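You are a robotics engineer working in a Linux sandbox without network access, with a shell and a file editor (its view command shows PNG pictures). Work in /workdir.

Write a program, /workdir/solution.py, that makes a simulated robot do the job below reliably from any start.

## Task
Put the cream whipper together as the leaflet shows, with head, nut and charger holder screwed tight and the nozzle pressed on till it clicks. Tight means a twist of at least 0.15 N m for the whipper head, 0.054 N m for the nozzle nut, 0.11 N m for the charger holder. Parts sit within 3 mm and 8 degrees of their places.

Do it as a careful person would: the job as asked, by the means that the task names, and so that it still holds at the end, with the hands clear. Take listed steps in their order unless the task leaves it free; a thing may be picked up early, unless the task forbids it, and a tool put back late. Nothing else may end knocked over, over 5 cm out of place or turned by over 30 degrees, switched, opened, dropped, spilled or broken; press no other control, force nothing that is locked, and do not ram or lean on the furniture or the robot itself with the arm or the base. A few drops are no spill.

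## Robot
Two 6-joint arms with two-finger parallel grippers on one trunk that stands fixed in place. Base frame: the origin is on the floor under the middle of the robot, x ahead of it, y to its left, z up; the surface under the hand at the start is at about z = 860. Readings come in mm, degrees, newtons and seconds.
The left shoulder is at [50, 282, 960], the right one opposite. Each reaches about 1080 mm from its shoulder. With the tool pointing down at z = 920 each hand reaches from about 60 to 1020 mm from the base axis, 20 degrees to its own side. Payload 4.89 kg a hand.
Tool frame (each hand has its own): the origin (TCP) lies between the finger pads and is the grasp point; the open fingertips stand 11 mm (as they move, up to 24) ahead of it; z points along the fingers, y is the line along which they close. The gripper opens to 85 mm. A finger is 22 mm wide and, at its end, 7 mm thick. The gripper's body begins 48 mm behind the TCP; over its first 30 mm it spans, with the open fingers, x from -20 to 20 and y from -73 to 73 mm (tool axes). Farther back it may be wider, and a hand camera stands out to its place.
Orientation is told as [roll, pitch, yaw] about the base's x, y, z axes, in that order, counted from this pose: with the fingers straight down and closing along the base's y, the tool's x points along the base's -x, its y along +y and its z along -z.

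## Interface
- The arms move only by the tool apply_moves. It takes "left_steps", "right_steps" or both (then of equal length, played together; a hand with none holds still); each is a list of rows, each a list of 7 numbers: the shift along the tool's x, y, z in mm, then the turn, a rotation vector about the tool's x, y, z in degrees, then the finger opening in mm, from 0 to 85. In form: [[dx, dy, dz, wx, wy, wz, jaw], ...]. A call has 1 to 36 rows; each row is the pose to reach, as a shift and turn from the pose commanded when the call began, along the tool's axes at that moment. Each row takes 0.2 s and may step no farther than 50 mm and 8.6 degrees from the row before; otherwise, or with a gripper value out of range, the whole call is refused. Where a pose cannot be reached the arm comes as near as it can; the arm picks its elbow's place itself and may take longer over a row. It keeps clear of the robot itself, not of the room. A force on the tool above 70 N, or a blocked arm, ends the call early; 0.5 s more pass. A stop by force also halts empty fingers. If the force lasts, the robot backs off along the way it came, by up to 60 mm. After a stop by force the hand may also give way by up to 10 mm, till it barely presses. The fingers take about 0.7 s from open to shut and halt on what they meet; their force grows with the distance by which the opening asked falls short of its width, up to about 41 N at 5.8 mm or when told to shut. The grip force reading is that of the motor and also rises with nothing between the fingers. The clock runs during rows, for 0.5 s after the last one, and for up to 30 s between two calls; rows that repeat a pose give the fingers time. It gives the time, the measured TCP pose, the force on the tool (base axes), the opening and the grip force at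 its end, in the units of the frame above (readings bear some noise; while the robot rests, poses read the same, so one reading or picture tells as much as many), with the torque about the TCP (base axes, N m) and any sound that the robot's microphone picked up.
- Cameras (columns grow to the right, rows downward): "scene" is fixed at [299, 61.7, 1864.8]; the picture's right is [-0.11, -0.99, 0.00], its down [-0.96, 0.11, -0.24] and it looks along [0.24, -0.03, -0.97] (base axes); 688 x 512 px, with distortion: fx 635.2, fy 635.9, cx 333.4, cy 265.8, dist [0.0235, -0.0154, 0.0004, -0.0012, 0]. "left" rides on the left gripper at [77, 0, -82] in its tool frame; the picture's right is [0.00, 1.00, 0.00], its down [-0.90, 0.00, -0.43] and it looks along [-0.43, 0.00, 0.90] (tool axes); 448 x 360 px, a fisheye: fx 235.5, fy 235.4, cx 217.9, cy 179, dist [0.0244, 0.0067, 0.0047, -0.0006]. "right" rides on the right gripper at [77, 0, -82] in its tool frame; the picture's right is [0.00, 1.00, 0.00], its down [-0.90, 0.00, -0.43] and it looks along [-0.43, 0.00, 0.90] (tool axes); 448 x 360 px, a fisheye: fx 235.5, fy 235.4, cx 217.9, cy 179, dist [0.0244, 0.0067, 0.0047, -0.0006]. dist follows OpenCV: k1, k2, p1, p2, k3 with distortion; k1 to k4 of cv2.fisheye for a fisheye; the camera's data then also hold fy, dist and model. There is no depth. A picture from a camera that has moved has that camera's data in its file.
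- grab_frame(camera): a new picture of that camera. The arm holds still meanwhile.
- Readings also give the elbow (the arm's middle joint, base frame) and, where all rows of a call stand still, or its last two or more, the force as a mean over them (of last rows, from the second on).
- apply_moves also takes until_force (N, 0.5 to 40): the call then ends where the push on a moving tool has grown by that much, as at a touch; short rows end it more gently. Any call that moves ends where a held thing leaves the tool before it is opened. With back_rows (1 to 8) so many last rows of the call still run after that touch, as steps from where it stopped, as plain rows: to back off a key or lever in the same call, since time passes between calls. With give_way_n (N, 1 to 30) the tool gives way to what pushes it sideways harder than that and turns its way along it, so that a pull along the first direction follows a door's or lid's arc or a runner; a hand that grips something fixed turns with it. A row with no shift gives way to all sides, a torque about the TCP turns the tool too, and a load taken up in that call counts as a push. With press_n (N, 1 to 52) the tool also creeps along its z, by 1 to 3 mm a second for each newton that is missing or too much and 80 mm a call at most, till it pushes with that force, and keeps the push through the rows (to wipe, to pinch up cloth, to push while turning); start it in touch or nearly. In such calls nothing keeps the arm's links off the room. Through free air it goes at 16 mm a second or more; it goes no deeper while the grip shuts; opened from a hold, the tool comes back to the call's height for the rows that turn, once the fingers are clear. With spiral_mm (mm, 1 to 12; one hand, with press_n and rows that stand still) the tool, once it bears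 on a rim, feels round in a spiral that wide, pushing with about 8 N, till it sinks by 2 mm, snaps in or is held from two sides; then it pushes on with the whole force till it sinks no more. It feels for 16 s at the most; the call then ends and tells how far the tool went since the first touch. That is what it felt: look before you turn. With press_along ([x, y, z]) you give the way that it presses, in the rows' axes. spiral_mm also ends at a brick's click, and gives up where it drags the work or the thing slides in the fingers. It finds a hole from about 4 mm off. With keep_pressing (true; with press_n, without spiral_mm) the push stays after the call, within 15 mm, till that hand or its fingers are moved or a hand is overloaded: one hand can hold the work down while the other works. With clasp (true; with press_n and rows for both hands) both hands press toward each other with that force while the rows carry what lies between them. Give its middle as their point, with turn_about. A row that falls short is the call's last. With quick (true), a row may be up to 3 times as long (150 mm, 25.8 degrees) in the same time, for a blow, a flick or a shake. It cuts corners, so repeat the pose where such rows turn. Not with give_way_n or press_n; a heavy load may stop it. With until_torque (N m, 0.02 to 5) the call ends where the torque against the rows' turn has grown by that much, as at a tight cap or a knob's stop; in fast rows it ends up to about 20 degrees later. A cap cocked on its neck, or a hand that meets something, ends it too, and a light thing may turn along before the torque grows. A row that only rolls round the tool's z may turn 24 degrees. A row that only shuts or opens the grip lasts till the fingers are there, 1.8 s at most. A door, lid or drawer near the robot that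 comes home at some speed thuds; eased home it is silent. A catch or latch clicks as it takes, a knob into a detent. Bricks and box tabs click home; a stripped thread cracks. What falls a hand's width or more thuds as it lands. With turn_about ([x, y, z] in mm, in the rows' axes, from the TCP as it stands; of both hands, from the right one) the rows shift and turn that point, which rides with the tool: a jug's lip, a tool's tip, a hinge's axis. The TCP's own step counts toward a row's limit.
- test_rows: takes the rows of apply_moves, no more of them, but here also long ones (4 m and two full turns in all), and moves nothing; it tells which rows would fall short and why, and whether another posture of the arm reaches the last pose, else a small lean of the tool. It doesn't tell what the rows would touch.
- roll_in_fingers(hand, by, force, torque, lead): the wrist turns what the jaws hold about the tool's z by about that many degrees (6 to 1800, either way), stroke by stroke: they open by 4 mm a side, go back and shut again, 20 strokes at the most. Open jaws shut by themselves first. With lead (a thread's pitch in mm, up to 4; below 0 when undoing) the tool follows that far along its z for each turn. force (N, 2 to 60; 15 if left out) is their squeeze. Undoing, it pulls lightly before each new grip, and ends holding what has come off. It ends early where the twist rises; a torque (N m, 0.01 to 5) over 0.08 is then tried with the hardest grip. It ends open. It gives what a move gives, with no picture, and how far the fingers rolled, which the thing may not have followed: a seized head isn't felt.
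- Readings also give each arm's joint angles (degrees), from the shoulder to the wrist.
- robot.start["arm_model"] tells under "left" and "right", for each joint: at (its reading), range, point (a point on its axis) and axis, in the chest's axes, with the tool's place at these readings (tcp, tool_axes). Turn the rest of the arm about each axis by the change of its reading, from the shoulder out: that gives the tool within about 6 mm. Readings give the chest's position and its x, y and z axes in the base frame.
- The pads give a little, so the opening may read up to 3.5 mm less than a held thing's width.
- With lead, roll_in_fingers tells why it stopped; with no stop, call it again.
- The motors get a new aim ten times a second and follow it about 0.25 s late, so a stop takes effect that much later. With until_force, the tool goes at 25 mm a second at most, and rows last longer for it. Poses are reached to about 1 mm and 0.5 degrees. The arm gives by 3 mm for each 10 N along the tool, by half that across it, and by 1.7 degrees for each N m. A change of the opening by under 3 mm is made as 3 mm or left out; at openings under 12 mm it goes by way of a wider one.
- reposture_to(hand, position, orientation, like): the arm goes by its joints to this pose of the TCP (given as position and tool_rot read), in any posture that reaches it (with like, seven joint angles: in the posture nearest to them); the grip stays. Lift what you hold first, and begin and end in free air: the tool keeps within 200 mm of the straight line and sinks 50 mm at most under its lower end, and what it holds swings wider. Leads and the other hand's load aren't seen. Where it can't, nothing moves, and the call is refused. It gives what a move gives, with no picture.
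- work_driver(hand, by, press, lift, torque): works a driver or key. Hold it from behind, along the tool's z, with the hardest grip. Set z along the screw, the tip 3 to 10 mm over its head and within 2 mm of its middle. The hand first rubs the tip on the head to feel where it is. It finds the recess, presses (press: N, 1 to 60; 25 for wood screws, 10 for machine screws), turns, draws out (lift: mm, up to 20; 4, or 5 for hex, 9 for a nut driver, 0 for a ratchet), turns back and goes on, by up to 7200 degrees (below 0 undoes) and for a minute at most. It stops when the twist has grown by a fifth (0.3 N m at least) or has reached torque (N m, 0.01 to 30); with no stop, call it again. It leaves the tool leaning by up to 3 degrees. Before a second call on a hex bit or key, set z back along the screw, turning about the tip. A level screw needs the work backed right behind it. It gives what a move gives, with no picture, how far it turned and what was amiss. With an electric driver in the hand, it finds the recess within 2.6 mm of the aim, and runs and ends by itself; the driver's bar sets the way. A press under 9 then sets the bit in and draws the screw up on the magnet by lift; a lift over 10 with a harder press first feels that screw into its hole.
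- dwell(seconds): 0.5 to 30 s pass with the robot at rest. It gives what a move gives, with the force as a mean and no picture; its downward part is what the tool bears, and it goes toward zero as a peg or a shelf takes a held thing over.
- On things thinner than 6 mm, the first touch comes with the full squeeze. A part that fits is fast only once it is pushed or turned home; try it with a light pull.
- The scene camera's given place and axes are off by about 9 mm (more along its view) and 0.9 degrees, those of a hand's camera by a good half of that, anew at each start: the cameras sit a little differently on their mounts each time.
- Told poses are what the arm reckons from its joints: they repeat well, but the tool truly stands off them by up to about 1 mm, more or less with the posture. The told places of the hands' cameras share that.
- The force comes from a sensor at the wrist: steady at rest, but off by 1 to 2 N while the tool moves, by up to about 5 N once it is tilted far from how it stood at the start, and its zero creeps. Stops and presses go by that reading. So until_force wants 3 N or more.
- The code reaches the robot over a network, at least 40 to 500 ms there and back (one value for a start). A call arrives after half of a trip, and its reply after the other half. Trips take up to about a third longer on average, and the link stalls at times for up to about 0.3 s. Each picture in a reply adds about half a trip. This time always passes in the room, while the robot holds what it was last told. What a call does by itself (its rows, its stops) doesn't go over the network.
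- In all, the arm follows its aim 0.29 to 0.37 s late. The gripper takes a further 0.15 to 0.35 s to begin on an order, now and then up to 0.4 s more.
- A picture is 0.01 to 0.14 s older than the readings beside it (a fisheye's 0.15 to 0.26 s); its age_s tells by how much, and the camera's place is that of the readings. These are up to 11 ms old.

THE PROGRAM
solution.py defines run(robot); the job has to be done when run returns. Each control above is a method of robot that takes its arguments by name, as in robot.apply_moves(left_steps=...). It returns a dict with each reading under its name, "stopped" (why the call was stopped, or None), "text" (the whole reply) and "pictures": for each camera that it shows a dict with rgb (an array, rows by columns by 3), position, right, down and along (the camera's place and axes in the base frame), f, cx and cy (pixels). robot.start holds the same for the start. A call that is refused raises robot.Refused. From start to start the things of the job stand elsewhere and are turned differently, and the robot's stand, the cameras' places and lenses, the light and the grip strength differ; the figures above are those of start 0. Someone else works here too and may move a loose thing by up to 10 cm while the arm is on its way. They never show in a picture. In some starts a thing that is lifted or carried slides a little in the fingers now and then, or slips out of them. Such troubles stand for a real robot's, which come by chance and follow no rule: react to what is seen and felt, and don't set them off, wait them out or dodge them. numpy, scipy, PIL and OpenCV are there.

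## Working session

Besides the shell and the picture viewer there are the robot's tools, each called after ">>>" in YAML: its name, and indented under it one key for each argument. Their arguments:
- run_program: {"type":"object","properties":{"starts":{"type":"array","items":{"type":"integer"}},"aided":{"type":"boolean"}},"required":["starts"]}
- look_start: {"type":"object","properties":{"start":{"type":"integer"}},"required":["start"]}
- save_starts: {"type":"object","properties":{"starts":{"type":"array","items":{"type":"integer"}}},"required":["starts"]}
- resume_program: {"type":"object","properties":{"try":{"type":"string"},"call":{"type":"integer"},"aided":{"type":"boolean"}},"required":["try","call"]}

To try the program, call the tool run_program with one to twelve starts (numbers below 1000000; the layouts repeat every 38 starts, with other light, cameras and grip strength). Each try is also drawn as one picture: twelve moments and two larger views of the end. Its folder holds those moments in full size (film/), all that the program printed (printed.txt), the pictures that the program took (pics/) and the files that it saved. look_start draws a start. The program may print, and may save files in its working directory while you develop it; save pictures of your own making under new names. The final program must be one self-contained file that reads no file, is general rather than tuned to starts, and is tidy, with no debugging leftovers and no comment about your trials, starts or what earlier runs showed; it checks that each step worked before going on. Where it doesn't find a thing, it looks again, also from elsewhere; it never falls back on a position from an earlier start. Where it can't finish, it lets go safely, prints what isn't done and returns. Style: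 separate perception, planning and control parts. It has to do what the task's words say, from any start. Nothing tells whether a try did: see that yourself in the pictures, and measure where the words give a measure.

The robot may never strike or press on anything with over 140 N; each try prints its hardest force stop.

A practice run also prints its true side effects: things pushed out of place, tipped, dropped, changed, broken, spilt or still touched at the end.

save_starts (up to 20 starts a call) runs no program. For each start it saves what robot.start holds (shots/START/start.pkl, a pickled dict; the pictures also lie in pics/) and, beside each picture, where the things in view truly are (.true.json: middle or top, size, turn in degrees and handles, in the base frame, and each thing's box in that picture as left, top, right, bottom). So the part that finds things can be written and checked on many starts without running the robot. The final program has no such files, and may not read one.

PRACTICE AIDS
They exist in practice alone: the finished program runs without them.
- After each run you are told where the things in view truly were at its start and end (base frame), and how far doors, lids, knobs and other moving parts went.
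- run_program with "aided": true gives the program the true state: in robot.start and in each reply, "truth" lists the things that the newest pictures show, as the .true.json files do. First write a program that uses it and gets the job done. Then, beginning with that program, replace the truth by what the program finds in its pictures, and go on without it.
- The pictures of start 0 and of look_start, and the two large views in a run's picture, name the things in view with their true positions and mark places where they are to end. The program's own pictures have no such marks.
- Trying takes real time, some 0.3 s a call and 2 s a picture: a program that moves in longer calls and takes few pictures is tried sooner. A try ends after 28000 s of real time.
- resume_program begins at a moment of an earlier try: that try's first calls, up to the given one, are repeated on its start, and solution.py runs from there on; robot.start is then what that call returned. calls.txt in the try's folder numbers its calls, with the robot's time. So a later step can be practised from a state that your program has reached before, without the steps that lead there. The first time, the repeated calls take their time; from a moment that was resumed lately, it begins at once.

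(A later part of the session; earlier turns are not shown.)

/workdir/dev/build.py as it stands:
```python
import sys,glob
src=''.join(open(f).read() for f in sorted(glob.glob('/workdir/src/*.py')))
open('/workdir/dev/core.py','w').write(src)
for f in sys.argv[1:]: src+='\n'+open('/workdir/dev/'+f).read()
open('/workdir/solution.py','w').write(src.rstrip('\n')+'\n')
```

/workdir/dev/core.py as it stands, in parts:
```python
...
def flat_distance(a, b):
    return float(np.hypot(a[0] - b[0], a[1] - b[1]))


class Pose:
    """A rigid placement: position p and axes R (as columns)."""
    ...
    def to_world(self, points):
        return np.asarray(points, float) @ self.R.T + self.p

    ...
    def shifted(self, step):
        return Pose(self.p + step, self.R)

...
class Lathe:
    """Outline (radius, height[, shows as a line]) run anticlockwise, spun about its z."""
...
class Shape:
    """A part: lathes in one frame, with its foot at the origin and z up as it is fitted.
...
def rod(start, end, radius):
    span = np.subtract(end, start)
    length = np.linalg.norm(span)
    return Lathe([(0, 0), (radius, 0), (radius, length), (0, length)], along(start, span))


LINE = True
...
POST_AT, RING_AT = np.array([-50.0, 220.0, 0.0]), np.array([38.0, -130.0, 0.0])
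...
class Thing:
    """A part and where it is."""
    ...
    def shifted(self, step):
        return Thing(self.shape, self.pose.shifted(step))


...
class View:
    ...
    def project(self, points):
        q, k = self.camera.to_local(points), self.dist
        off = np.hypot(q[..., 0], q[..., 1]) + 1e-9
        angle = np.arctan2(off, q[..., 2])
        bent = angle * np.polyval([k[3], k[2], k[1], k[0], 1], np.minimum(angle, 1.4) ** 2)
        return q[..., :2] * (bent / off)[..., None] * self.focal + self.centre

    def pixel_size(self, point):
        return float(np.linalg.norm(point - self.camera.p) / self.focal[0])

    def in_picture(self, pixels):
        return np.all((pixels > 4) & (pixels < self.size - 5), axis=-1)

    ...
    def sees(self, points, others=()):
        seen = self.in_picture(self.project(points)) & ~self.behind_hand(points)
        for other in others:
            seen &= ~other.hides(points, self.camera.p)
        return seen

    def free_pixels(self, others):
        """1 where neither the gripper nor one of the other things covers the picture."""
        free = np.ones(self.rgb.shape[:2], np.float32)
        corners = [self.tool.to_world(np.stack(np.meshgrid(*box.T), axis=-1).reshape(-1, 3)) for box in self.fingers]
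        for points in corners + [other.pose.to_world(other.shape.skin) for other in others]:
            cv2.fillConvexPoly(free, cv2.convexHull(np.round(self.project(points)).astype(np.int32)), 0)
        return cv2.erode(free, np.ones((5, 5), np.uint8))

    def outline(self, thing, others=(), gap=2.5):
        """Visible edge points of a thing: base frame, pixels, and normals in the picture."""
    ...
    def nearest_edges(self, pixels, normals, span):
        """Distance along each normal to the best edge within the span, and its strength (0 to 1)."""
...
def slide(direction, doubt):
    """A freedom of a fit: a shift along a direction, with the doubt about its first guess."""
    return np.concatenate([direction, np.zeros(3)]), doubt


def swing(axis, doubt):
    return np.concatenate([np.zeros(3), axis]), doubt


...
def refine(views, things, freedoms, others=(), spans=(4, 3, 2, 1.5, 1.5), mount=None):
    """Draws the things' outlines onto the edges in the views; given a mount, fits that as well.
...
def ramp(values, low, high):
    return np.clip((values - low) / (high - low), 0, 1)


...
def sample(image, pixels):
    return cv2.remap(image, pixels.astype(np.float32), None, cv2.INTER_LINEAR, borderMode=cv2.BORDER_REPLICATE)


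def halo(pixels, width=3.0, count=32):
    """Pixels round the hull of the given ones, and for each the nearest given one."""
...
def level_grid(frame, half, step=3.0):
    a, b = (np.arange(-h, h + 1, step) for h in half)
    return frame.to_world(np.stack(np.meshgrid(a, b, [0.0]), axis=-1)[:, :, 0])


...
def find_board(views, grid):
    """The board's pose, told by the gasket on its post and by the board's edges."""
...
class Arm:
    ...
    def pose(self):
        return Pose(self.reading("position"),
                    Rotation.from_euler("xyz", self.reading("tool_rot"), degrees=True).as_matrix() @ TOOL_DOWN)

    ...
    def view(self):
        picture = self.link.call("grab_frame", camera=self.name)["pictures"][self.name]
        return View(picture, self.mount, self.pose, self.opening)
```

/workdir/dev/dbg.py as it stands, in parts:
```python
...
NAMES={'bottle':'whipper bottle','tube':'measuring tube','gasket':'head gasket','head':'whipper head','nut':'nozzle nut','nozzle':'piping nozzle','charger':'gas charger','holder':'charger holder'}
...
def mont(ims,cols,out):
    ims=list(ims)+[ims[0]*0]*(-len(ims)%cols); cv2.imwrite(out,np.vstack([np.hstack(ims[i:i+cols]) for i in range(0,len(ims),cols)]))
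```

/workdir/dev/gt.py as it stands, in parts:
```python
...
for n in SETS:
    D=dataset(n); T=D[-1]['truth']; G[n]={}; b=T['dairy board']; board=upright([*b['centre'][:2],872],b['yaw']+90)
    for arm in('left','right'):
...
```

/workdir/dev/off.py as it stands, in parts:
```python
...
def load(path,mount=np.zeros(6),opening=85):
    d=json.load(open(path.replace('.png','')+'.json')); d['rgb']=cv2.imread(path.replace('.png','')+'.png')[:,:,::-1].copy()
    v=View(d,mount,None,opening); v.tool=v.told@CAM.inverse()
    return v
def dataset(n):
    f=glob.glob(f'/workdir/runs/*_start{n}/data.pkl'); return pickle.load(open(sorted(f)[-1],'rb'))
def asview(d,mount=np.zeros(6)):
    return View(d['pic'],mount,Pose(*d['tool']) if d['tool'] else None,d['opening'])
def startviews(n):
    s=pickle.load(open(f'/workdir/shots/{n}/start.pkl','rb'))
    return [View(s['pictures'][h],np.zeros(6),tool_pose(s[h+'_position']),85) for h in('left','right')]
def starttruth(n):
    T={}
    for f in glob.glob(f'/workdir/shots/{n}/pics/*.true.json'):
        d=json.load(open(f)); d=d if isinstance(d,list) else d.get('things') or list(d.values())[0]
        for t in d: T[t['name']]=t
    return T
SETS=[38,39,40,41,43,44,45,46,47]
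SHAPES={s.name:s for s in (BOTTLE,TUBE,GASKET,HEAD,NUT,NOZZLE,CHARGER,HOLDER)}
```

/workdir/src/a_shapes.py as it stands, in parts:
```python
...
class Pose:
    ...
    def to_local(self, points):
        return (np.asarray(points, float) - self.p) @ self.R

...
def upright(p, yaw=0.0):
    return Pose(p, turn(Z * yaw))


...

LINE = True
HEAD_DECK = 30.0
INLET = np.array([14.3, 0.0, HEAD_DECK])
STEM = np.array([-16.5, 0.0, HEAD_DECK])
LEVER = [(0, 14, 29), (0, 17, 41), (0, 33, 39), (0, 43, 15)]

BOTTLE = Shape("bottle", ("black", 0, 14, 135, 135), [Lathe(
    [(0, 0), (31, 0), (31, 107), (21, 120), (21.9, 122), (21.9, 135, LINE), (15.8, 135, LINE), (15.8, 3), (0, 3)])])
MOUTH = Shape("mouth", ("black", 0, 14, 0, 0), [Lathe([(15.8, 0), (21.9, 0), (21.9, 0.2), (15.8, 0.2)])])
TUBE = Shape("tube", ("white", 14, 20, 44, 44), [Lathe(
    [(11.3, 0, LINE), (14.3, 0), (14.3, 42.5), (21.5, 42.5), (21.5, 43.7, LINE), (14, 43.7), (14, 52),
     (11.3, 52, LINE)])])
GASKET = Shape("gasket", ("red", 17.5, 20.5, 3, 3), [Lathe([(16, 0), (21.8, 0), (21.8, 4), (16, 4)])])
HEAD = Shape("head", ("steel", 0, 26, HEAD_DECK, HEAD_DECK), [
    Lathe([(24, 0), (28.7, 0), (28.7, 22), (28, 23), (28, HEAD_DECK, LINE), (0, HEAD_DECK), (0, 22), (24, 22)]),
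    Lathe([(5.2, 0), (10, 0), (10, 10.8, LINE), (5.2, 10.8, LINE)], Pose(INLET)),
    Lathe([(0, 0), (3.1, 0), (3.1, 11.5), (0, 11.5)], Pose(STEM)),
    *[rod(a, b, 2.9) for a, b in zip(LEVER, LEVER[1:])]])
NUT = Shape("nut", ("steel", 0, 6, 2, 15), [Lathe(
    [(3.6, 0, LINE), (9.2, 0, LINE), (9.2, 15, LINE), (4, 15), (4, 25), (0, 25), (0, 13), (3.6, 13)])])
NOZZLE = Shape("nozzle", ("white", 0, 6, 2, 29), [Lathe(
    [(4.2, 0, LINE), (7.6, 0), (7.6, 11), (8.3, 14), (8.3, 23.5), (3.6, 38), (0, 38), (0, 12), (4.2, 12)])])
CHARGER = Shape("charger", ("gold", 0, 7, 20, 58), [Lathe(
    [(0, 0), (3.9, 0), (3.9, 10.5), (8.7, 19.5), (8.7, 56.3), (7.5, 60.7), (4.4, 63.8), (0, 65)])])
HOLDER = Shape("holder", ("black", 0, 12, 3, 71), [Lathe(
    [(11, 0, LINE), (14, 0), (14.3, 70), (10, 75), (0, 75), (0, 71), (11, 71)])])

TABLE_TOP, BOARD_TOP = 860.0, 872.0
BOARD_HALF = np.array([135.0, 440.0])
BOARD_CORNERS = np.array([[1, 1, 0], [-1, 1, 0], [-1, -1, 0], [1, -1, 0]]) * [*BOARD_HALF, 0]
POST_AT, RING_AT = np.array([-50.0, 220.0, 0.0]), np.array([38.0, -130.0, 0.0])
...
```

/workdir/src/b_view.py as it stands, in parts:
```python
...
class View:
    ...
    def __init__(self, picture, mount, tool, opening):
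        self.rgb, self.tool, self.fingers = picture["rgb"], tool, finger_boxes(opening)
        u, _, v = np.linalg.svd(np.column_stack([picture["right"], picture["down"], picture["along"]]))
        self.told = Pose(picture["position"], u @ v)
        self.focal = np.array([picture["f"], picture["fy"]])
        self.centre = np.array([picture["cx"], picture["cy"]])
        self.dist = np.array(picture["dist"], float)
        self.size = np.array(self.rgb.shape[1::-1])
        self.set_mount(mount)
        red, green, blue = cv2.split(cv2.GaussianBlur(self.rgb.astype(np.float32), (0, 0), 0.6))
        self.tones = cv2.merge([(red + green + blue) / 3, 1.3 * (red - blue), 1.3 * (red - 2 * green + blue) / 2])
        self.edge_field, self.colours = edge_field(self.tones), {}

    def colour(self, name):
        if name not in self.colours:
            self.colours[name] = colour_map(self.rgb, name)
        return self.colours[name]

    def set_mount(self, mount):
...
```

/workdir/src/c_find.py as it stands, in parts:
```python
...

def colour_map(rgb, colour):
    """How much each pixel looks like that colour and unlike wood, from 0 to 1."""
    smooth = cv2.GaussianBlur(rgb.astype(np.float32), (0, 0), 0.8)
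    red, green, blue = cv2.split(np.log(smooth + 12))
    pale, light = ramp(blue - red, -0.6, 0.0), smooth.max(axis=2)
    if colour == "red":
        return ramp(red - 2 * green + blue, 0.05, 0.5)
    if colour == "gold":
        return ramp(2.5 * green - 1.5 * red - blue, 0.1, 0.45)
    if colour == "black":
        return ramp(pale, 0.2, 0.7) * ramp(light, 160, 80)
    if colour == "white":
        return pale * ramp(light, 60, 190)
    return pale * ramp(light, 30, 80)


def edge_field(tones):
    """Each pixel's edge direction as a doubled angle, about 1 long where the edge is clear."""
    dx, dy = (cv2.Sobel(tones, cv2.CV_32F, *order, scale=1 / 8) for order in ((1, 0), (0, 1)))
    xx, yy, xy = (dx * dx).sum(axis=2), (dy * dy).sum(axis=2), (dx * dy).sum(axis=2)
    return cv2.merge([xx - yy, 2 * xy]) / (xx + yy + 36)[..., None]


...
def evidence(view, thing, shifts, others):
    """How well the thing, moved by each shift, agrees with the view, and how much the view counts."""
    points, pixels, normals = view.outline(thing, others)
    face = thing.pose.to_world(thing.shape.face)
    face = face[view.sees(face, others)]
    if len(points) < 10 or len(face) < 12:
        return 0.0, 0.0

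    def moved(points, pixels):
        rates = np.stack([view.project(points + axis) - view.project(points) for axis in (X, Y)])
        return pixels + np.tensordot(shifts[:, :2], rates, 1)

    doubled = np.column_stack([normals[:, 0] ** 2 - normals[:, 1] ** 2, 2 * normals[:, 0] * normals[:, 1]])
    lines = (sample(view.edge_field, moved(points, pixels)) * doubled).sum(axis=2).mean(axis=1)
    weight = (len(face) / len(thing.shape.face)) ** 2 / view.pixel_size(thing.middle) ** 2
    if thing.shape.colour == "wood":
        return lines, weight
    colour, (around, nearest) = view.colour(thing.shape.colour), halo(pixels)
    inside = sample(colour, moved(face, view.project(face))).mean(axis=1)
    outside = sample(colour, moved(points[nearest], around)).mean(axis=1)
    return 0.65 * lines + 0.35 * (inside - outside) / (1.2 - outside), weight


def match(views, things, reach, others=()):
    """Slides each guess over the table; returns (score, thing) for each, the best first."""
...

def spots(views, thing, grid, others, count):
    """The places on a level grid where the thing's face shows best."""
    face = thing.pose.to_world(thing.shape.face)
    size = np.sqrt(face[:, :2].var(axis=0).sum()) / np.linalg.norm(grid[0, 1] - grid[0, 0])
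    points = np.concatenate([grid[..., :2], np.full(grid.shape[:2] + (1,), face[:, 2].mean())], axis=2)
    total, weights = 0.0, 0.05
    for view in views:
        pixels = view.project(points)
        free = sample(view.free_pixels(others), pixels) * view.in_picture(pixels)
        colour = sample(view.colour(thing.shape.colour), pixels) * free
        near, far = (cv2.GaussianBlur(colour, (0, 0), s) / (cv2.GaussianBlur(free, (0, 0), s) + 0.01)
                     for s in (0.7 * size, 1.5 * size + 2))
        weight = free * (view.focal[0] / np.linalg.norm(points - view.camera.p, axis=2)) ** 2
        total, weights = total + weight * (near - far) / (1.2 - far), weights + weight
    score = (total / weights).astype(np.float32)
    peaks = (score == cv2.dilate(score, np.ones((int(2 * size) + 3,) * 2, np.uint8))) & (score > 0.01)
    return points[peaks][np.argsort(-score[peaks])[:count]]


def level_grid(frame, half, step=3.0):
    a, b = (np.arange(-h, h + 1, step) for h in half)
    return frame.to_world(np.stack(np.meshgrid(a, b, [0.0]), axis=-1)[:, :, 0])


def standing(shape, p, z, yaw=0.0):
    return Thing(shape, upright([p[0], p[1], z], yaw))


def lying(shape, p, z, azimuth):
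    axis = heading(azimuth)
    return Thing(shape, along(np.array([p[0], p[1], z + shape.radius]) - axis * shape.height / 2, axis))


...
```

View /workdir/dev/a.jpg

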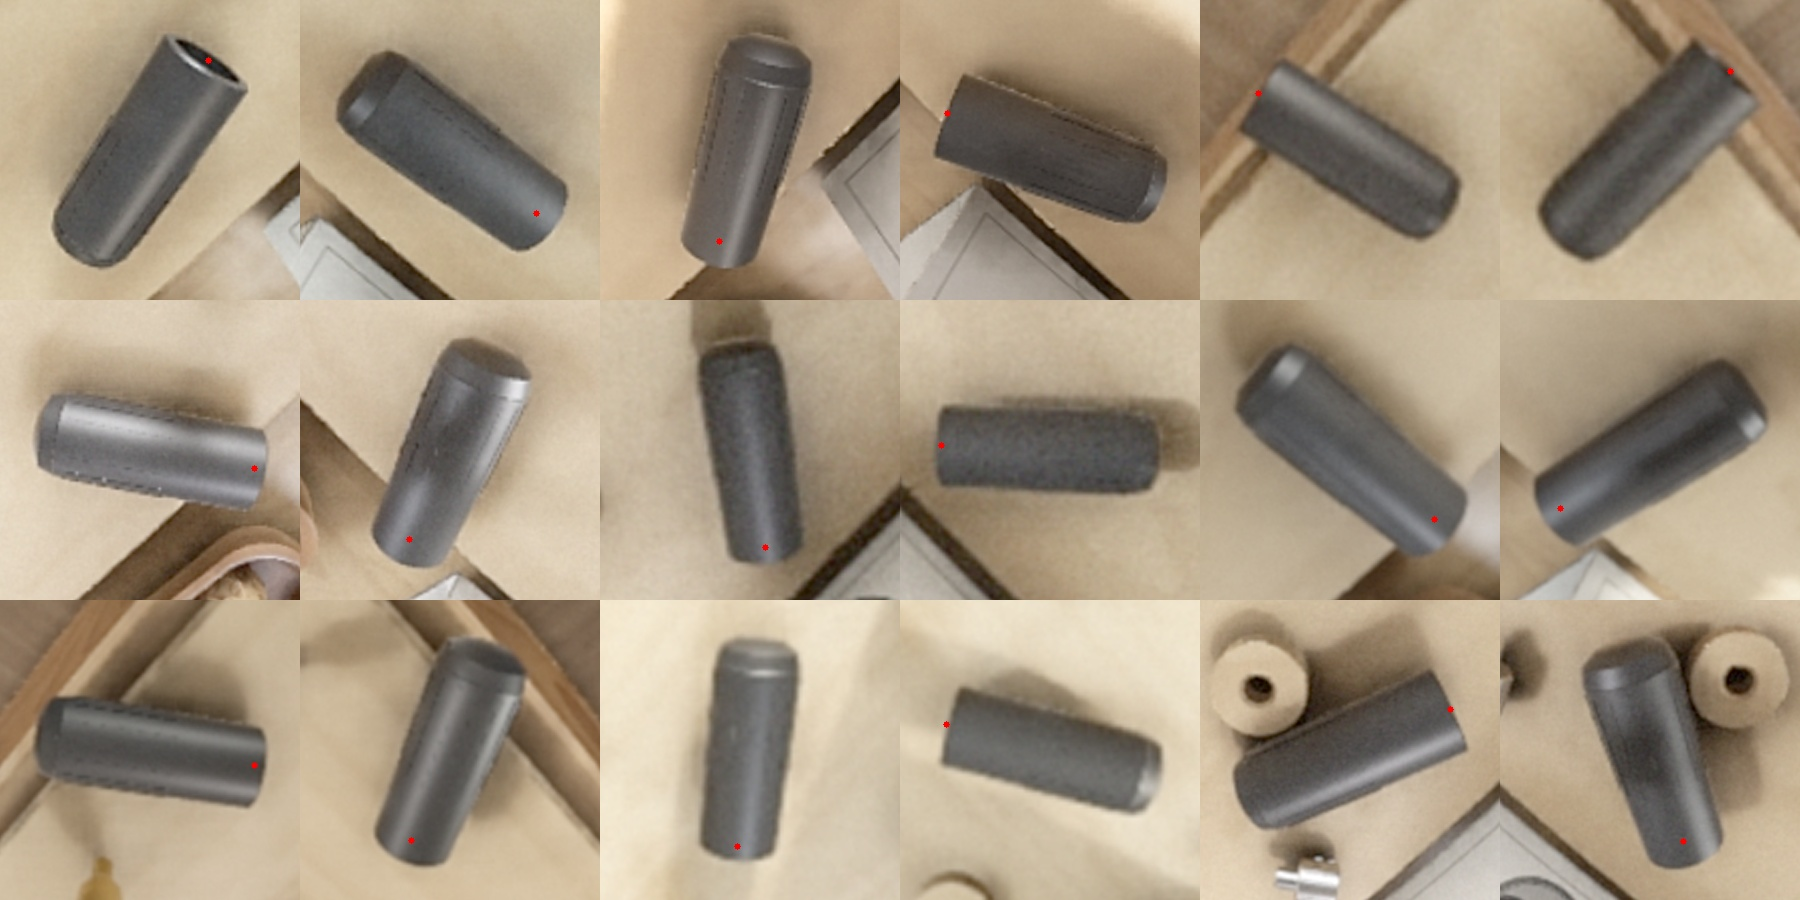

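```bash
cd /workdir && cat > dev/fit3.py <<'E'
exec(open('/workdir/dev/off.py').read())
M=pickle.load(open('dev/mounts2.pkl','rb')); G=pickle.load(open('dev/gt.pkl','rb'))
name=sys.argv[1]; L=LINE
def mk(p):
    if name=='holder':
        ri,r0,z1,r1,z2,r2,h=p; return [Lathe([(ri,0,L),(r0,0,L),(r0,z1),(r1,z1+1),(r1,z2,L),(r2,h,L),(0,h),(0,71),(ri,71)])]
    if name=='nut':
        ri,r0,z1,r1,h=p; return [Lathe([(ri,0,L),(r0,0,L),(r0,z1,L),(r1,z1),(r1,h,L),(0,h),(0,13),(ri,13)])]
    if name=='nozzle':
        ri,r0,z1,r1,z2,r2,z3,r3,h=p; return [Lathe([(ri,0,L),(r0,0),(r0,z1,L),(r1,z1+2),(r1,z2),(r2,z3),(r3,h),(0,h),(0,12),(ri,12)])]
    if name=='charger':
        r0,z1,r1,z2,z3,r4,z4,r5,z5,h=p; return [Lathe([(0,0),(r0,0),(r0,z1),(r1,z2),(r1,z3),(r4,z4),(r5,z5),(0,h)])]
    if name=='tube':
        ri,r0,z1,r1,z2,r2,h=p; return [Lathe([(ri,0,L),(r0,0),(r0,z1),(r1,z1),(r1,z2,L),(r2,z2),(r2,h,L),(ri,h,L)])]
    if name=='gasket':
        ri,r0,h=p; return [Lathe([(ri,0),(r0,0),(r0,h),(ri,h)])]
    if name=='head':
        r0,z1,r1,h,ix,ri,ro,ih,sx,sr,sh,ay,az,by,bz,cy,cz,dy,dz,lr=p; lv=[(0,ay,az),(0,by,bz),(0,cy,cz),(0,dy,dz)]
        return [Lathe([(24,0),(r0,0),(r0,z1),(r1,z1+1),(r1,h,L),(0,h),(0,22),(24,22)]),Lathe([(ri,0),(ro,0),(ro,ih,L),(ri,ih,L)],Pose([ix,0,h])),Lathe([(0,0),(sr,0),(sr,sh),(0,sh)],Pose([sx,0,h]))]+[rod(a,b,lr) for a,b in zip(lv,lv[1:])]
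P=np.array(dict(holder=[11,13.7,28,14.3,69.5,10.5,75],nut=[3.6,9.2,15,4,25],nozzle=[4.2,7.8,12,8.3,22,6.5,30,3.6,38],charger=[3.9,10.5,8.7,19.5,56.3,7.5,60.7,4.4,63.8,65],
  tube=[11.3,14.3,42.5,21.5,43.7,14,52],gasket=[16,21.8,4],head=[28.7,22,28,30,14.3,5.2,10,10.8,-16.5,3.1,11.5,14,29,17,41,33,39,43,15,2.9])[name],float)
base=SHAPES[name]; shape=lambda p:Shape(name,(base.colour,0,5,1,2),mk(p))
V={n:[asview(d,M[n][d['arm']]) for d in dataset(n) if d['tag']==name] for n in SETS}; poses={n:Pose(*G[n][name]) for n in SETS}
fr=[slide(X,5),slide(Y,5)]+([swing(Z,10)] if name in('head','nut','nozzle','holder') else [])
def score(p):
    s=shape(p); tot=cnt=0
    for n in SETS:
        for v in V[n]:
            _,px,nr=v.outline(Thing(s,poses[n]),gap=1.5); o,st=v.nearest_edges(px,nr,1.5); tot+=np.sum(st*np.exp(-.5*(o/.6)**2)); cnt+=len(px)
    return (tot-.25*cnt)/1000,tot/cnt
for it,step in enumerate((.6,.4,.25,.15)):
    s=shape(P)
    for n in SETS: poses[n]=refine(V[n],[Thing(s,poses[n])],fr,spans=(2,1.5,1.5))[0][0].pose
    best=score(P)
    for i in range(len(P)):
        for sg in(1,-1):
            ok=False
            while True:
                q=P.copy(); q[i]+=sg*step; sc=score(q)
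                if sc[0]>best[0]+1e-3: P,best,ok=q,sc,True
                else: break
            if ok: break
    print(name,it,P,np.round(best,3),flush=True)
E
(for n in holder nut nozzle charger; do python3 dev/fit3.py $n | tail -2; done) > dev/o1.txt 2>&1 &
(for n in tube gasket head; do python3 dev/fit3.py $n | tail -2; done) > dev/o2.txt 2>&1; wait; cat dev/o1.txt dev/o2.txt
```

```text
holder 2 [10.75 14.1  28.15 14.7  66.7   9.9  73.9 ] [1.77 0.62]
holder 3 [10.6  14.1  28.15 14.7  66.55 10.05 73.6 ] [1.84 0.63]
nut 2 [ 4.2  9.2 15.6  3.4 24.4] [0.75 0.54]
nut 3 [ 4.2   9.2  15.45  3.4  24.4 ] [0.75 0.54]
nozzle 2 [ 4.8   7.95 11.15  8.5  23.8   7.1  29.4   3.85 37.4 ] [1.15 0.7 ]
nozzle 3 [ 4.8   7.95 11.15  8.65 23.95  7.25 29.4   3.85 37.4 ] [1.17 0.71]
charger 2 [ 3.9 11.1  8.7 20.7 55.5  7.5 60.7  4.4 63.8 65.6] [1.1  0.75]
charger 3 [ 3.9 11.1  8.7 20.7 55.5  7.5 60.7  4.4 63.8 65.6] [1.09 0.75]
tube 2 [11.3 14.3 43.1 21.5 43.7 14.4 51.6] [2.33 0.59]
tube 3 [11.3  14.15 42.95 21.65 43.25 14.25 51.6 ] [2.4  0.59]
gasket 2 [16.  21.8  4. ] [2.86 0.88]
gasket 3 [15.85 21.8   3.85] [2.88 0.88]
head 2 [ 28.85  28.85  28.    30.25  14.05   6.05  10.4   10.15 -15.9    3.35  12.45  13.95  29.2   20.25  39.55  33.4   39.    42.4   13.4    3.15] [4.67 0.63]
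head 3 [ 28.85  28.85  27.85  30.4   14.05   5.9   10.4   10.15 -16.05   3.35  12.3   14.25  29.2   20.25  39.55  33.4   38.7   42.4   13.4    3.15] [4.77 0.64]
```

```bash
cd /workdir && python3 - <<'E'
s=open('src/a_shapes.py').read()
i=s.index('LINE = True'); j=s.index('TABLE_TOP, BOARD_TOP')
s=s[:i]+'''LINE = True
HEAD_DECK = 30.0
INLET = np.array([14.0, 0.0, HEAD_DECK])
STEM = np.array([-16.0, 0.0, HEAD_DECK])
LEVER = [(0, 14.2, 29.2), (0, 20.2, 39.5), (0, 33.4, 38.7), (0, 42.4, 13.4)]

BOTTLE = Shape("bottle", ("black", 0, 14, 135, 135), [Lathe(
    [(0, 0), (31, 0), (31, 107), (21, 120), (21.9, 122), (21.9, 135, LINE), (15.8, 135, LINE), (15.8, 3), (0, 3)])])
MOUTH = Shape("mouth", ("black", 0, 14, 0, 0), [Lathe([(15.8, 0), (21.9, 0), (21.9, 0.2), (15.8, 0.2)])])
TUBE = Shape("tube", ("white", 15, 20, 44, 44), [Lathe(
    [(11.3, 0, LINE), (14.2, 0), (14.2, 42.3), (21.6, 42.3), (21.6, 43.5, LINE), (14.2, 43.5), (14.2, 52, LINE),
     (11.3, 52, LINE)])])
GASKET = Shape("gasket", ("red", 17.5, 20.5, 3, 3), [Lathe([(15.9, 0), (21.8, 0), (21.8, 3.9), (15.9, 3.9)])])
HEAD = Shape("head", ("steel", 0, 26, HEAD_DECK, HEAD_DECK), [
    Lathe([(24, 0), (28.8, 0), (28.8, 28.6), (27.9, 30.2, LINE), (0, 30.2), (0, 22), (24, 22)]),
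    Lathe([(5.9, 0), (10.4, 0), (10.4, 10.4, LINE), (5.9, 10.4, LINE)], Pose(INLET)),
    Lathe([(0, 0), (3.3, 0), (3.3, 12.4), (0, 12.4)], Pose(STEM)),
    *[rod(a, b, 3.1) for a, b in zip(LEVER, LEVER[1:])]])
NUT = Shape("nut", ("steel", 0, 6, 2, 15), [Lathe(
    [(4.2, 0, LINE), (9.2, 0, LINE), (9.2, 15.5, LINE), (3.4, 15.5), (3.4, 24.5, LINE), (0, 24.5), (0, 13), (4.2, 13)])])
NOZZLE = Shape("nozzle", ("white", 0, 6, 2, 29), [Lathe(
    [(4.8, 0, LINE), (8, 0), (8, 11.2, LINE), (8.6, 13.2), (8.6, 24), (7.2, 29.4), (3.8, 37.5), (0, 37.5), (0, 12),
     (4.8, 12)])])
CHARGER = Shape("charger", ("gold", 0, 7, 20, 58), [Lathe(
    [(0, 0), (3.9, 0), (3.9, 11), (8.7, 20.5), (8.7, 55.5), (7.5, 60.7), (4.4, 63.8), (0, 65.3)])])
HOLDER = Shape("holder", ("black", 0, 12, 3, 71), [Lathe(
    [(10.6, 0, LINE), (14.1, 0, LINE), (14.1, 28), (14.7, 29), (14.7, 66.6, LINE), (10, 73.8, LINE), (0, 73.8),
     (0, 70), (10.6, 70)])])

'''+s[j:]
open('src/a_shapes.py','w').write(s)
E
python3 dev/build.py; cat > dev/t4.py <<'E'
exec(open('/workdir/dev/off.py').read())
M=pickle.load(open('dev/mounts2.pkl','rb')); G=pickle.load(open('dev/gt.pkl','rb')); ims=[]
def foreign(view,board):
    sm=cv2.GaussianBlur(view.rgb.astype(np.float32),(0,0),0.8); r,g,b=cv2.split(np.log(sm+12))
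    ch=cv2.merge([b-r,1.5*(r-2*g+b)])
    pts=level_grid(board,(120,420),12).reshape(-1,3); pts=pts[view.sees(pts)]
    ref=np.median(sample(ch,view.project(pts)[None])[0],axis=0)
    d=ch-ref
    return ref,d
for n in SETS:
    D=dataset(n); T=D[-1]['truth']; b=T['dairy board']; board=upright([*b['centre'][:2],872],b['yaw']+90)
    vs=[asview(d,M[n][d['arm']]) for d in D if d['tag'] in('survey','bottle')]
    grid=level_grid(board,(175,420),2)+Z*10; A=[];W=[];refs=[]
    for v in vs:
        ref,d=foreign(v,board); refs.append(ref)
        m=np.maximum(ramp(d[...,0]/-ref[0],.1,.7),ramp(np.abs(d[...,1]),.15,.5)).astype(np.float32)
        px=v.project(grid); w=sample(v.free_pixels([]),px)*v.in_picture(px)*(235/np.linalg.norm(grid-v.camera.p,axis=2))**2
        A.append(sample(m,px)); W.append(w)
    A=np.array(A);W=np.array(W); s=np.exp((W*np.log(A+.05)).sum(0)/(W.sum(0)+1e-3))*(W.sum(0)>.1)
    print(n,np.array(refs)[:,0],np.array(refs)[:,1].mean())
    im=cv2.cvtColor(np.clip(s*255,0,255).astype(np.uint8).T.copy(),cv2.COLOR_GRAY2BGR)
    for k in SHAPES:
        q=board.to_local(Thing(SHAPES[k],Pose(*G[n][k])).middle); cv2.putText(im,k[:3],(int((q[1]+420)/2)+8,int((q[0]+175)/2)),0,.35,(0,255,0))
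    ims.append(cv2.resize(im,None,fx=1.5,fy=1.5))
mont(ims,3,'dev/a.jpg')
E
python3 dev/t4.py
```

```text
38 [-0.36 -0.36 -0.36 -0.37 -0.3  -0.27 -0.33 -0.34 -0.34 -0.3  -0.34 -0.3 ] -0.18095869
39 [-0.51 -0.5  -0.47 -0.47 -0.48 -0.51 -0.31 -0.38 -0.46 -0.53 -0.43 -0.51] -0.14968467
40 [-0.45 -0.45 -0.44 -0.38 -0.44 -0.46 -0.42 -0.43 -0.43 -0.43 -0.44 -0.44] -0.20119555
41 [-0.34 -0.32 -0.3  -0.29 -0.32 -0.29 -0.26 -0.26 -0.28 -0.3  -0.3  -0.3 ] -0.11839446
43 [-0.28 -0.27 -0.25 -0.26 -0.27 -0.28 -0.31 -0.3  -0.31 -0.33 -0.34 -0.36] -0.14707136
44 [-0.25 -0.25 -0.24 -0.25 -0.31 -0.21 -0.31 -0.3  -0.3  -0.28 -0.3  -0.27] -0.15140188
45 [-0.38 -0.38 -0.36 -0.36 -0.38 -0.38 -0.43 -0.44 -0.44 -0.45 -0.45 -0.48] -0.18610172
46 [-0.28 -0.29 -0.28 -0.27 -0.28 -0.28 -0.28 -0.27 -0.29 -0.27 -0.29 -0.3 ] -0.1532973
47 [-0.35 -0.35 -0.32 -0.31 -0.32 -0.34 -0.3  -0.32 -0.33 -0.32 -0.34 -0.35] -0.12627877
```

View /workdir/dev/a.jpg

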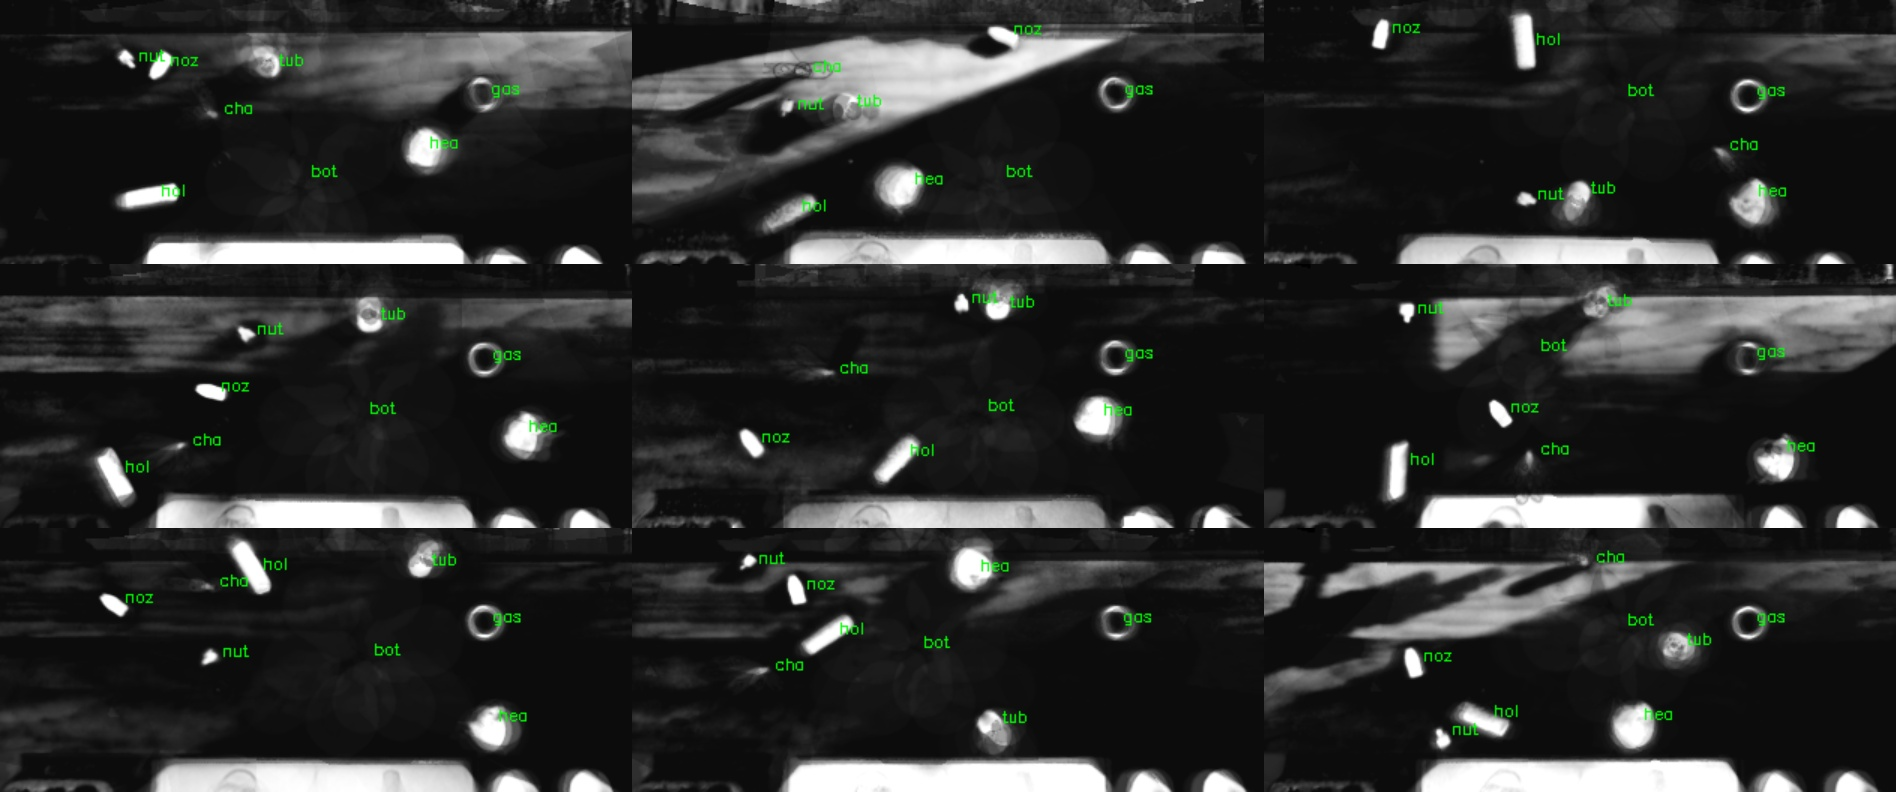

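```bash
cd /workdir && cat > dev/t4.py <<'E'
exec(open('/workdir/dev/off.py').read())
import matplotlib; matplotlib.use('Agg'); import matplotlib.pyplot as plt
E
python3 dev/t4.py 2>&1 | tail -1; cat > dev/t4.py <<'E'
exec(open('/workdir/dev/off.py').read())
M=pickle.load(open('dev/mounts2.pkl','rb')); G=pickle.load(open('dev/gt.pkl','rb')); S={k:[] for k in list(SHAPES)+['halo']}
for n in SETS:
    D=dataset(n); ths={k:Thing(SHAPES[k],Pose(*G[n][k])) for k in SHAPES}
    for d in D:
        if d['arm']=='scene': continue
        v=asview(d,M[n][d['arm']])
        r,g,b=cv2.split(np.log(cv2.GaussianBlur(v.rgb.astype(np.float32),(0,0),0.8)+12))
        f=cv2.merge([r-b,2*g-r-b,(r+g+b)/3]); w=(f[...,0]>.12)&(f[...,1]>0)&(f[...,2]>np.percentile(f[...,2],50)); ref=np.median(f[w],axis=0)
        f=f-ref; f[...,0]/=ref[0]
        for k,t in ths.items():
            p=t.pose.to_world(t.shape.face)
            if v.pixel_size(t.middle)<1.4 and v.sees(p,[o for o in ths.values() if o is not t]).all():
                S[k].append(np.median(sample(f,v.project(p)[None])[0],axis=0))
                S['halo']+=list(sample(f,halo(v.outline(t)[1])[0][None])[0])
for k,a in S.items(): print(f'{k:8s}',len(a),*[np.percentile(np.array(a)[:,i],[2,15,50,85,98]) for i in range(3)])
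ext=[]
for n in range(20):
    T=starttruth(n); g=T['head gasket']; B=find_board(startviews(n)[:1],level_grid(Pose([520,0,0]),(320,560)))[1].pose
    B=B.shifted([*(np.array(g['centre'])-B.to_world(POST_AT))[:2],0])
    ext.append([B.to_local(T[NAMES[k]]['centre'])[:2] if NAMES[k] in T else [np.nan]*2 for k in SHAPES])
ext=np.array(ext)
for i,k in enumerate(SHAPES): print(k,np.nanmin(ext[:,i],0),np.nanmax(ext[:,i],0))
E
python3 dev/t4.py
```

```text
ModuleNotFoundError: No module named 'matplotlib'
bottle   96 [-1.31 -1.09 -0.81 -0.64 -0.42] [-0.19 -0.12 -0.1  -0.08 -0.05] [-2.23 -2.11 -1.8  -1.18 -0.79]
tube     89 [-1.08 -0.95 -0.88 -0.74 -0.64] [-0.1  -0.09 -0.08 -0.07 -0.04] [-0.    0.05  0.13  0.18  0.38]
gasket   83 [1.06 1.55 1.97 2.37 3.12] [-0.8  -0.72 -0.63 -0.52 -0.43] [-0.64 -0.58 -0.49 -0.39 -0.3 ]
head     64 [-1.18 -1.   -0.79 -0.61 -0.43] [-0.14 -0.11 -0.09 -0.08 -0.07] [-0.81 -0.31 -0.15  0.14  0.37]
nut      89 [-1.05 -0.91 -0.7  -0.52 -0.29] [-0.11 -0.1  -0.08 -0.07 -0.05] [-0.5  -0.38 -0.14 -0.01  0.14]
nozzle   88 [-1.02 -0.99 -0.91 -0.73 -0.59] [-0.11 -0.09 -0.08 -0.07 -0.05] [-0.08  0.08  0.18  0.29  0.46]
charger  100 [1.15 1.43 1.82 2.27 2.69] [0.21 0.24 0.29 0.31 0.33] [-0.71 -0.61 -0.51 -0.35 -0.17]
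holder   77 [-1.04 -0.93 -0.81 -0.63 -0.35] [-0.14 -0.11 -0.1  -0.08 -0.06] [-1.37 -1.23 -1.06 -0.91 -0.72]
halo     21952 [-0.56 -0.07  0.22  0.64  1.46] [-0.08 -0.02  0.    0.03  0.05] [-1.2  -0.57 -0.18  0.02  0.21]
bottle [-60.58 -92.43] [70.57 93.45]
tube [-126.   -191.76] [ 86.87 265.42]
gasket [-50. 220.] [-50. 220.]
head [-112.6   -58.11] [ 92.91 275.95]
nut [-132.3  -272.82] [ 98.82 101.98]
nozzle [-129.2  -276.87] [101.95  70.78]
charger [-139.95 -264.02] [109.62 186.96]
holder [-130.68 -267.21] [105.97  30.11]
```

```bash
cd /workdir && python3 - <<'E'
s=open('src/c_find.py').read()
i=s.index('def colour_map('); j=s.index('def edge_field(')
s=s[:i]+'''def colour_maps(rgb):
    """For each colour, how much each pixel looks like it and unlike the wood, from 0 to 1."""
    red, green, blue = cv2.split(np.log(cv2.GaussianBlur(rgb.astype(np.float32), (0, 0), 0.8) + 12))
    warm, lime, light = red - blue, 2 * green - red - blue, (red + green + blue) / 3
    wood = (warm > 0.12) & (lime > 0) & (light > np.median(light)) | (light == light.max())
    pale = 1 - warm / max(np.median(warm[wood]), 0.12)
    lime, light = lime - np.median(lime[wood]), light - np.median(light[wood])
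    return {"red": ramp(-lime, 0.15, 0.45),
            "gold": ramp(lime, 0.06, 0.22),
            "black": ramp(pale, -0.3, 0.3) * ramp(-light, 0.4, 0.9),
            "white": ramp(pale, 0.1, 0.85) * ramp(light, -0.5, 0.0),
            "steel": ramp(pale, 0.0, 0.7) * ramp(light, -1.2, -0.6)}


'''+s[j:]
s=s.replace("view.colour(thing.shape.colour)","view.colours[thing.shape.colour]")
i=s.index('def spots('); j=s.index('def level_grid(')
s=s[:i]+'''def spots(views, guesses, grid, others, count):
    """The shifts that bring the guesses, made for the grid's middle, to where their colour shows best."""
    cell, middle = np.linalg.norm(grid[0, 1] - grid[0, 0]), grid.mean(axis=(0, 1))
    face = np.vstack([guess.pose.to_world(guess.shape.face) for guess in guesses]) - middle
    points, total, weights = grid + Z * face[:, 2].mean(), 0.0, 0.0
    for view in views:
        pixels = view.project(points)
        weight = sample(view.free_pixels(others), pixels) * view.in_picture(pixels)
        weight *= (view.focal[0] / np.linalg.norm(points - view.camera.p, axis=2)) ** 2
        total += weight * np.log(sample(view.colours[guesses[0].shape.colour], pixels) + 0.1)
        weights += weight
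    shown = np.exp((total + 0.05 * np.log(0.1)) / (weights + 0.05)).astype(np.float32) - 0.1
    radii = np.hypot(face[:, 0], face[:, 1]) / cell
    size = 2 * int(max(radii.max(), guesses[0].shape.radius / cell)) + 5
    rings = np.hypot(*np.mgrid[:size, :size] - size // 2)
    kernel = (np.exp(-(rings[..., None] - radii) ** 2) / (radii + 1)).sum(axis=2)
    ground = cv2.morphologyEx(shown, cv2.MORPH_OPEN, (rings < size / 2).astype(np.uint8))
    score = cv2.filter2D((shown - ground) / (1.2 - ground), -1, kernel / kernel.sum())
    peaks = (score == cv2.dilate(score, np.ones((size // 2,) * 2, np.uint8))) & (score > 0.02)
    return (grid[peaks] - middle)[np.argsort(-score[peaks])[:count]]


'''+s[j:]
s=s.replace("step=3.0","step=2.5")
open('src/c_find.py','w').write(s)
s=open('src/b_view.py').read()
s=s.replace('''edge_field(self.tones), {}

    def colour(self, name):
        if name not in self.colours:
            self.colours[name] = colour_map(self.rgb, name)
        return self.colours[name]
''','''edge_field(self.tones), colour_maps(self.rgb)
''')
open('src/b_view.py','w').write(s)
E
python3 dev/build.py; cat > dev/t2.py <<'E'
exec(open('/workdir/dev/off.py').read())
M=pickle.load(open('dev/mounts.pkl','rb')); ims=[];G=pickle.load(open('dev/gt.pkl','rb'))
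def guesses(shape,p,z,step=20):
    if shape is HEAD: return [standing(shape,p,z,y) for y in range(0,360,step)]
    if shape is GASKET: return [standing(shape,p,z+18)]
    if shape in(TUBE,CHARGER,BOTTLE): return [standing(shape,p,z)]
    return [lying(shape,p,z,a) for a in range(0,360,step)]
out={}
for n in SETS:
    D=dataset(n); T=D[-1]['truth']; b=T['dairy board']; board=upright([*b['centre'][:2],872],b['yaw']+90)
    vs=[asview(d,M[n][d['arm']]) for d in D if d['tag'] in('survey','bottle')]
    grid=level_grid(board@Pose([-15,0,0]),(155,400)); found=[]
    for shape in (BOTTLE,HEAD,TUBE,GASKET,HOLDER,CHARGER,NOZZLE,NUT):
        t0=time.time(); c=Thing(shape,Pose(*G[n][shape.name])).middle; gs=guesses(shape,grid.mean((0,1)),872,30)
        r=[match(vs,[g.shifted(s) for g in gs],8,found)[0] for s in spots(vs,gs,grid,found,4)]
        txt=' '.join(f"{s:.2f}{'*' if flat_distance(t.middle,c)<8 else ' '}" for s,t in r)
        best=max(r,key=lambda x:x[0])[1]; found.append(best)
        out.setdefault(shape.name,[]).append(f'{n} {txt:24s} {flat_distance(best.middle,c):.1f}')
for k,v in out.items(): print(k); print(' | '.join(v[:5])); print(' | '.join(v[5:]))
E
python3 dev/t2.py
```

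```text
bottle
38 0.65* 0.28  0.24  0.25   0.5 | 39 0.61* 0.22  0.18  0.18   0.2 | 40 0.66* 0.23  0.27  0.20   0.7 | 41 0.64* 0.28  0.22  0.20   0.9 | 43 0.64* 0.24  0.16  0.21   0.7
44 0.29  0.60* 0.14  0.12   0.4 | 45 0.65* 0.24  0.23  0.05   0.6 | 46 0.26  0.26  0.65* 0.22   0.2 | 47 0.64* 0.27  0.25  0.26   0.7
head
38 0.57* 0.23  0.21  0.17   1.7 | 39 0.52* 0.16  0.19  0.09   1.1 | 40 0.50* 0.24  0.15  0.15   1.0 | 41 0.53* 0.27  0.17  0.19   0.8 | 43 0.50* 0.27  0.15  0.12   0.7
44 0.24  0.26  0.26  0.21   239.7 | 45 0.57* 0.21  0.26  0.11   1.6 | 46 0.54* 0.24  0.20  0.21   0.7 | 47 0.63* 0.24  0.22  0.14   1.3
tube
38 0.67* 0.19  0.08  0.08   0.5 | 39 0.62* 0.09  0.08  0.20   0.5 | 40 0.63* 0.11  0.10  0.12   0.5 | 41 0.69* 0.15  0.24  0.08   0.6 | 43 0.72* 0.17  0.05  0.03   0.4
44 0.20  0.60* 0.14  0.20   0.9 | 45 0.70* 0.15  0.12  0.25   0.6 | 46 0.70* 0.18  0.18  0.17   0.5 | 47 0.72* 0.17  0.18  0.15   0.6
gasket
38 0.83* 0.15  0.03  0.06   0.7 | 39 0.86* 0.04  0.02  0.03   0.4 | 40 0.86* 0.03  0.04         1.1 | 41 0.85* 0.05  0.05         1.1 | 43 0.87* 0.04  0.03  0.01   0.0
44 0.76* 0.14               0.5 | 45 0.88* 0.04  0.03  0.03   0.5 | 46 0.85* 0.06  0.05  0.05   0.7 | 47 0.87* 0.05  0.04         0.9
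holder
38 0.77* 0.21  0.19  0.31   1.2 | 39 0.45* 0.15  0.13  0.05   1.4 | 40 0.47* 0.16  0.22  0.14   1.1 | 41 0.37* 0.21  0.16  0.12   3.4 | 43 0.37* 0.20  0.13  0.12   4.9
44 0.62* 0.22  0.21  0.19   1.5 | 45 0.67* 0.14  0.20  0.07   1.6 | 46 0.49* 0.22  0.15  0.25   2.2 | 47 0.64* 0.17  0.16  0.13   0.9
charger
38 0.68*                    0.2 | 39 0.73* 0.05               0.6 | 40 0.64* -0.02              0.9 | 41 0.67*                    1.0 | 43 0.74* -0.05  -0.06  -0.02  0.9
44 0.73*                    0.3 | 45 0.65*                    1.5 | 46 0.72*                    0.8 | 47 0.65*                    0.5
nozzle
38 0.53* 0.33  0.17  0.15   1.4 | 39 0.48* 0.22  0.18  0.15   0.6 | 40 0.51* 0.30  0.13  0.18   2.6 | 41 0.66* 0.24  0.16  0.19   2.0 | 43 0.59* 0.28  0.21  0.04   0.4
44 0.65* 0.29  0.32  0.35   0.6 | 45 0.58* 0.33  0.14  0.14   0.8 | 46 0.59* 0.26  0.20  0.28   0.2 | 47 0.59* 0.12  0.24  0.16   0.6
nut
38 0.47* 0.15  0.13  0.13   1.5 | 39 0.20  0.15  0.18  0.12   413.9 | 40 0.41* 0.11  0.11  0.14   0.9 | 41 0.47* 0.18  0.20  0.23   1.9 | 43 0.48* 0.16  0.24  0.10   0.6
44 0.23  0.46* 0.30  0.25   1.3 | 45 0.41* 0.20  0.20  0.16   1.4 | 46 0.25  0.44* 0.21  0.27   1.9 | 47 0.22  0.38* 0.23  0.22   1.2
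```

```bash
cd /workdir && cat > dev/t3.py <<'E'
exec(open('/workdir/dev/off.py').read())
import inspect
src=open('src/c_find.py').read(); i=src.index('def spots('); j=src.index('def level_grid(')
exec(src[i:j].replace("    peaks =","    DBG.append((shown,ground,score))\n    peaks ="))
M=pickle.load(open('dev/mounts.pkl','rb')); G=pickle.load(open('dev/gt.pkl','rb')); DBG=[]
def guesses(shape,p,z,step=20):
    if shape is HEAD: return [standing(shape,p,z,y) for y in range(0,360,step)]
    if shape is GASKET: return [standing(shape,p,z+18)]
    if shape in(TUBE,CHARGER,BOTTLE): return [standing(shape,p,z)]
    return [lying(shape,p,z,a) for a in range(0,360,step)]
for n,name in((44,'head'),(39,'nut'),(44,'bottle'),(47,'nut')):
    D=dataset(n); T=D[-1]['truth']; b=T['dairy board']; board=upright([*b['centre'][:2],872],b['yaw']+90)
    vs=[asview(d,M[n][d['arm']]) for d in D if d['tag'] in('survey','bottle')]
    grid=level_grid(board@Pose([-15,0,0]),(155,400)); order=['bottle','head','tube','gasket','holder','charger','nozzle','nut']
    found=[Thing(SHAPES[k],Pose(*G[n][k])) for k in order[:order.index(name)]]
    spots(vs,guesses(SHAPES[name],grid.mean((0,1)),872,30),grid,found,4)
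mont([cv2.resize(np.clip(a*k*255,0,255).astype(np.uint8).T.copy(),None,fx=2,fy=2) for d in DBG for a,k in zip(d,(1,1,2))],3,'dev/a.jpg')
E
python3 dev/t3.py
```

```text
(no output)
```

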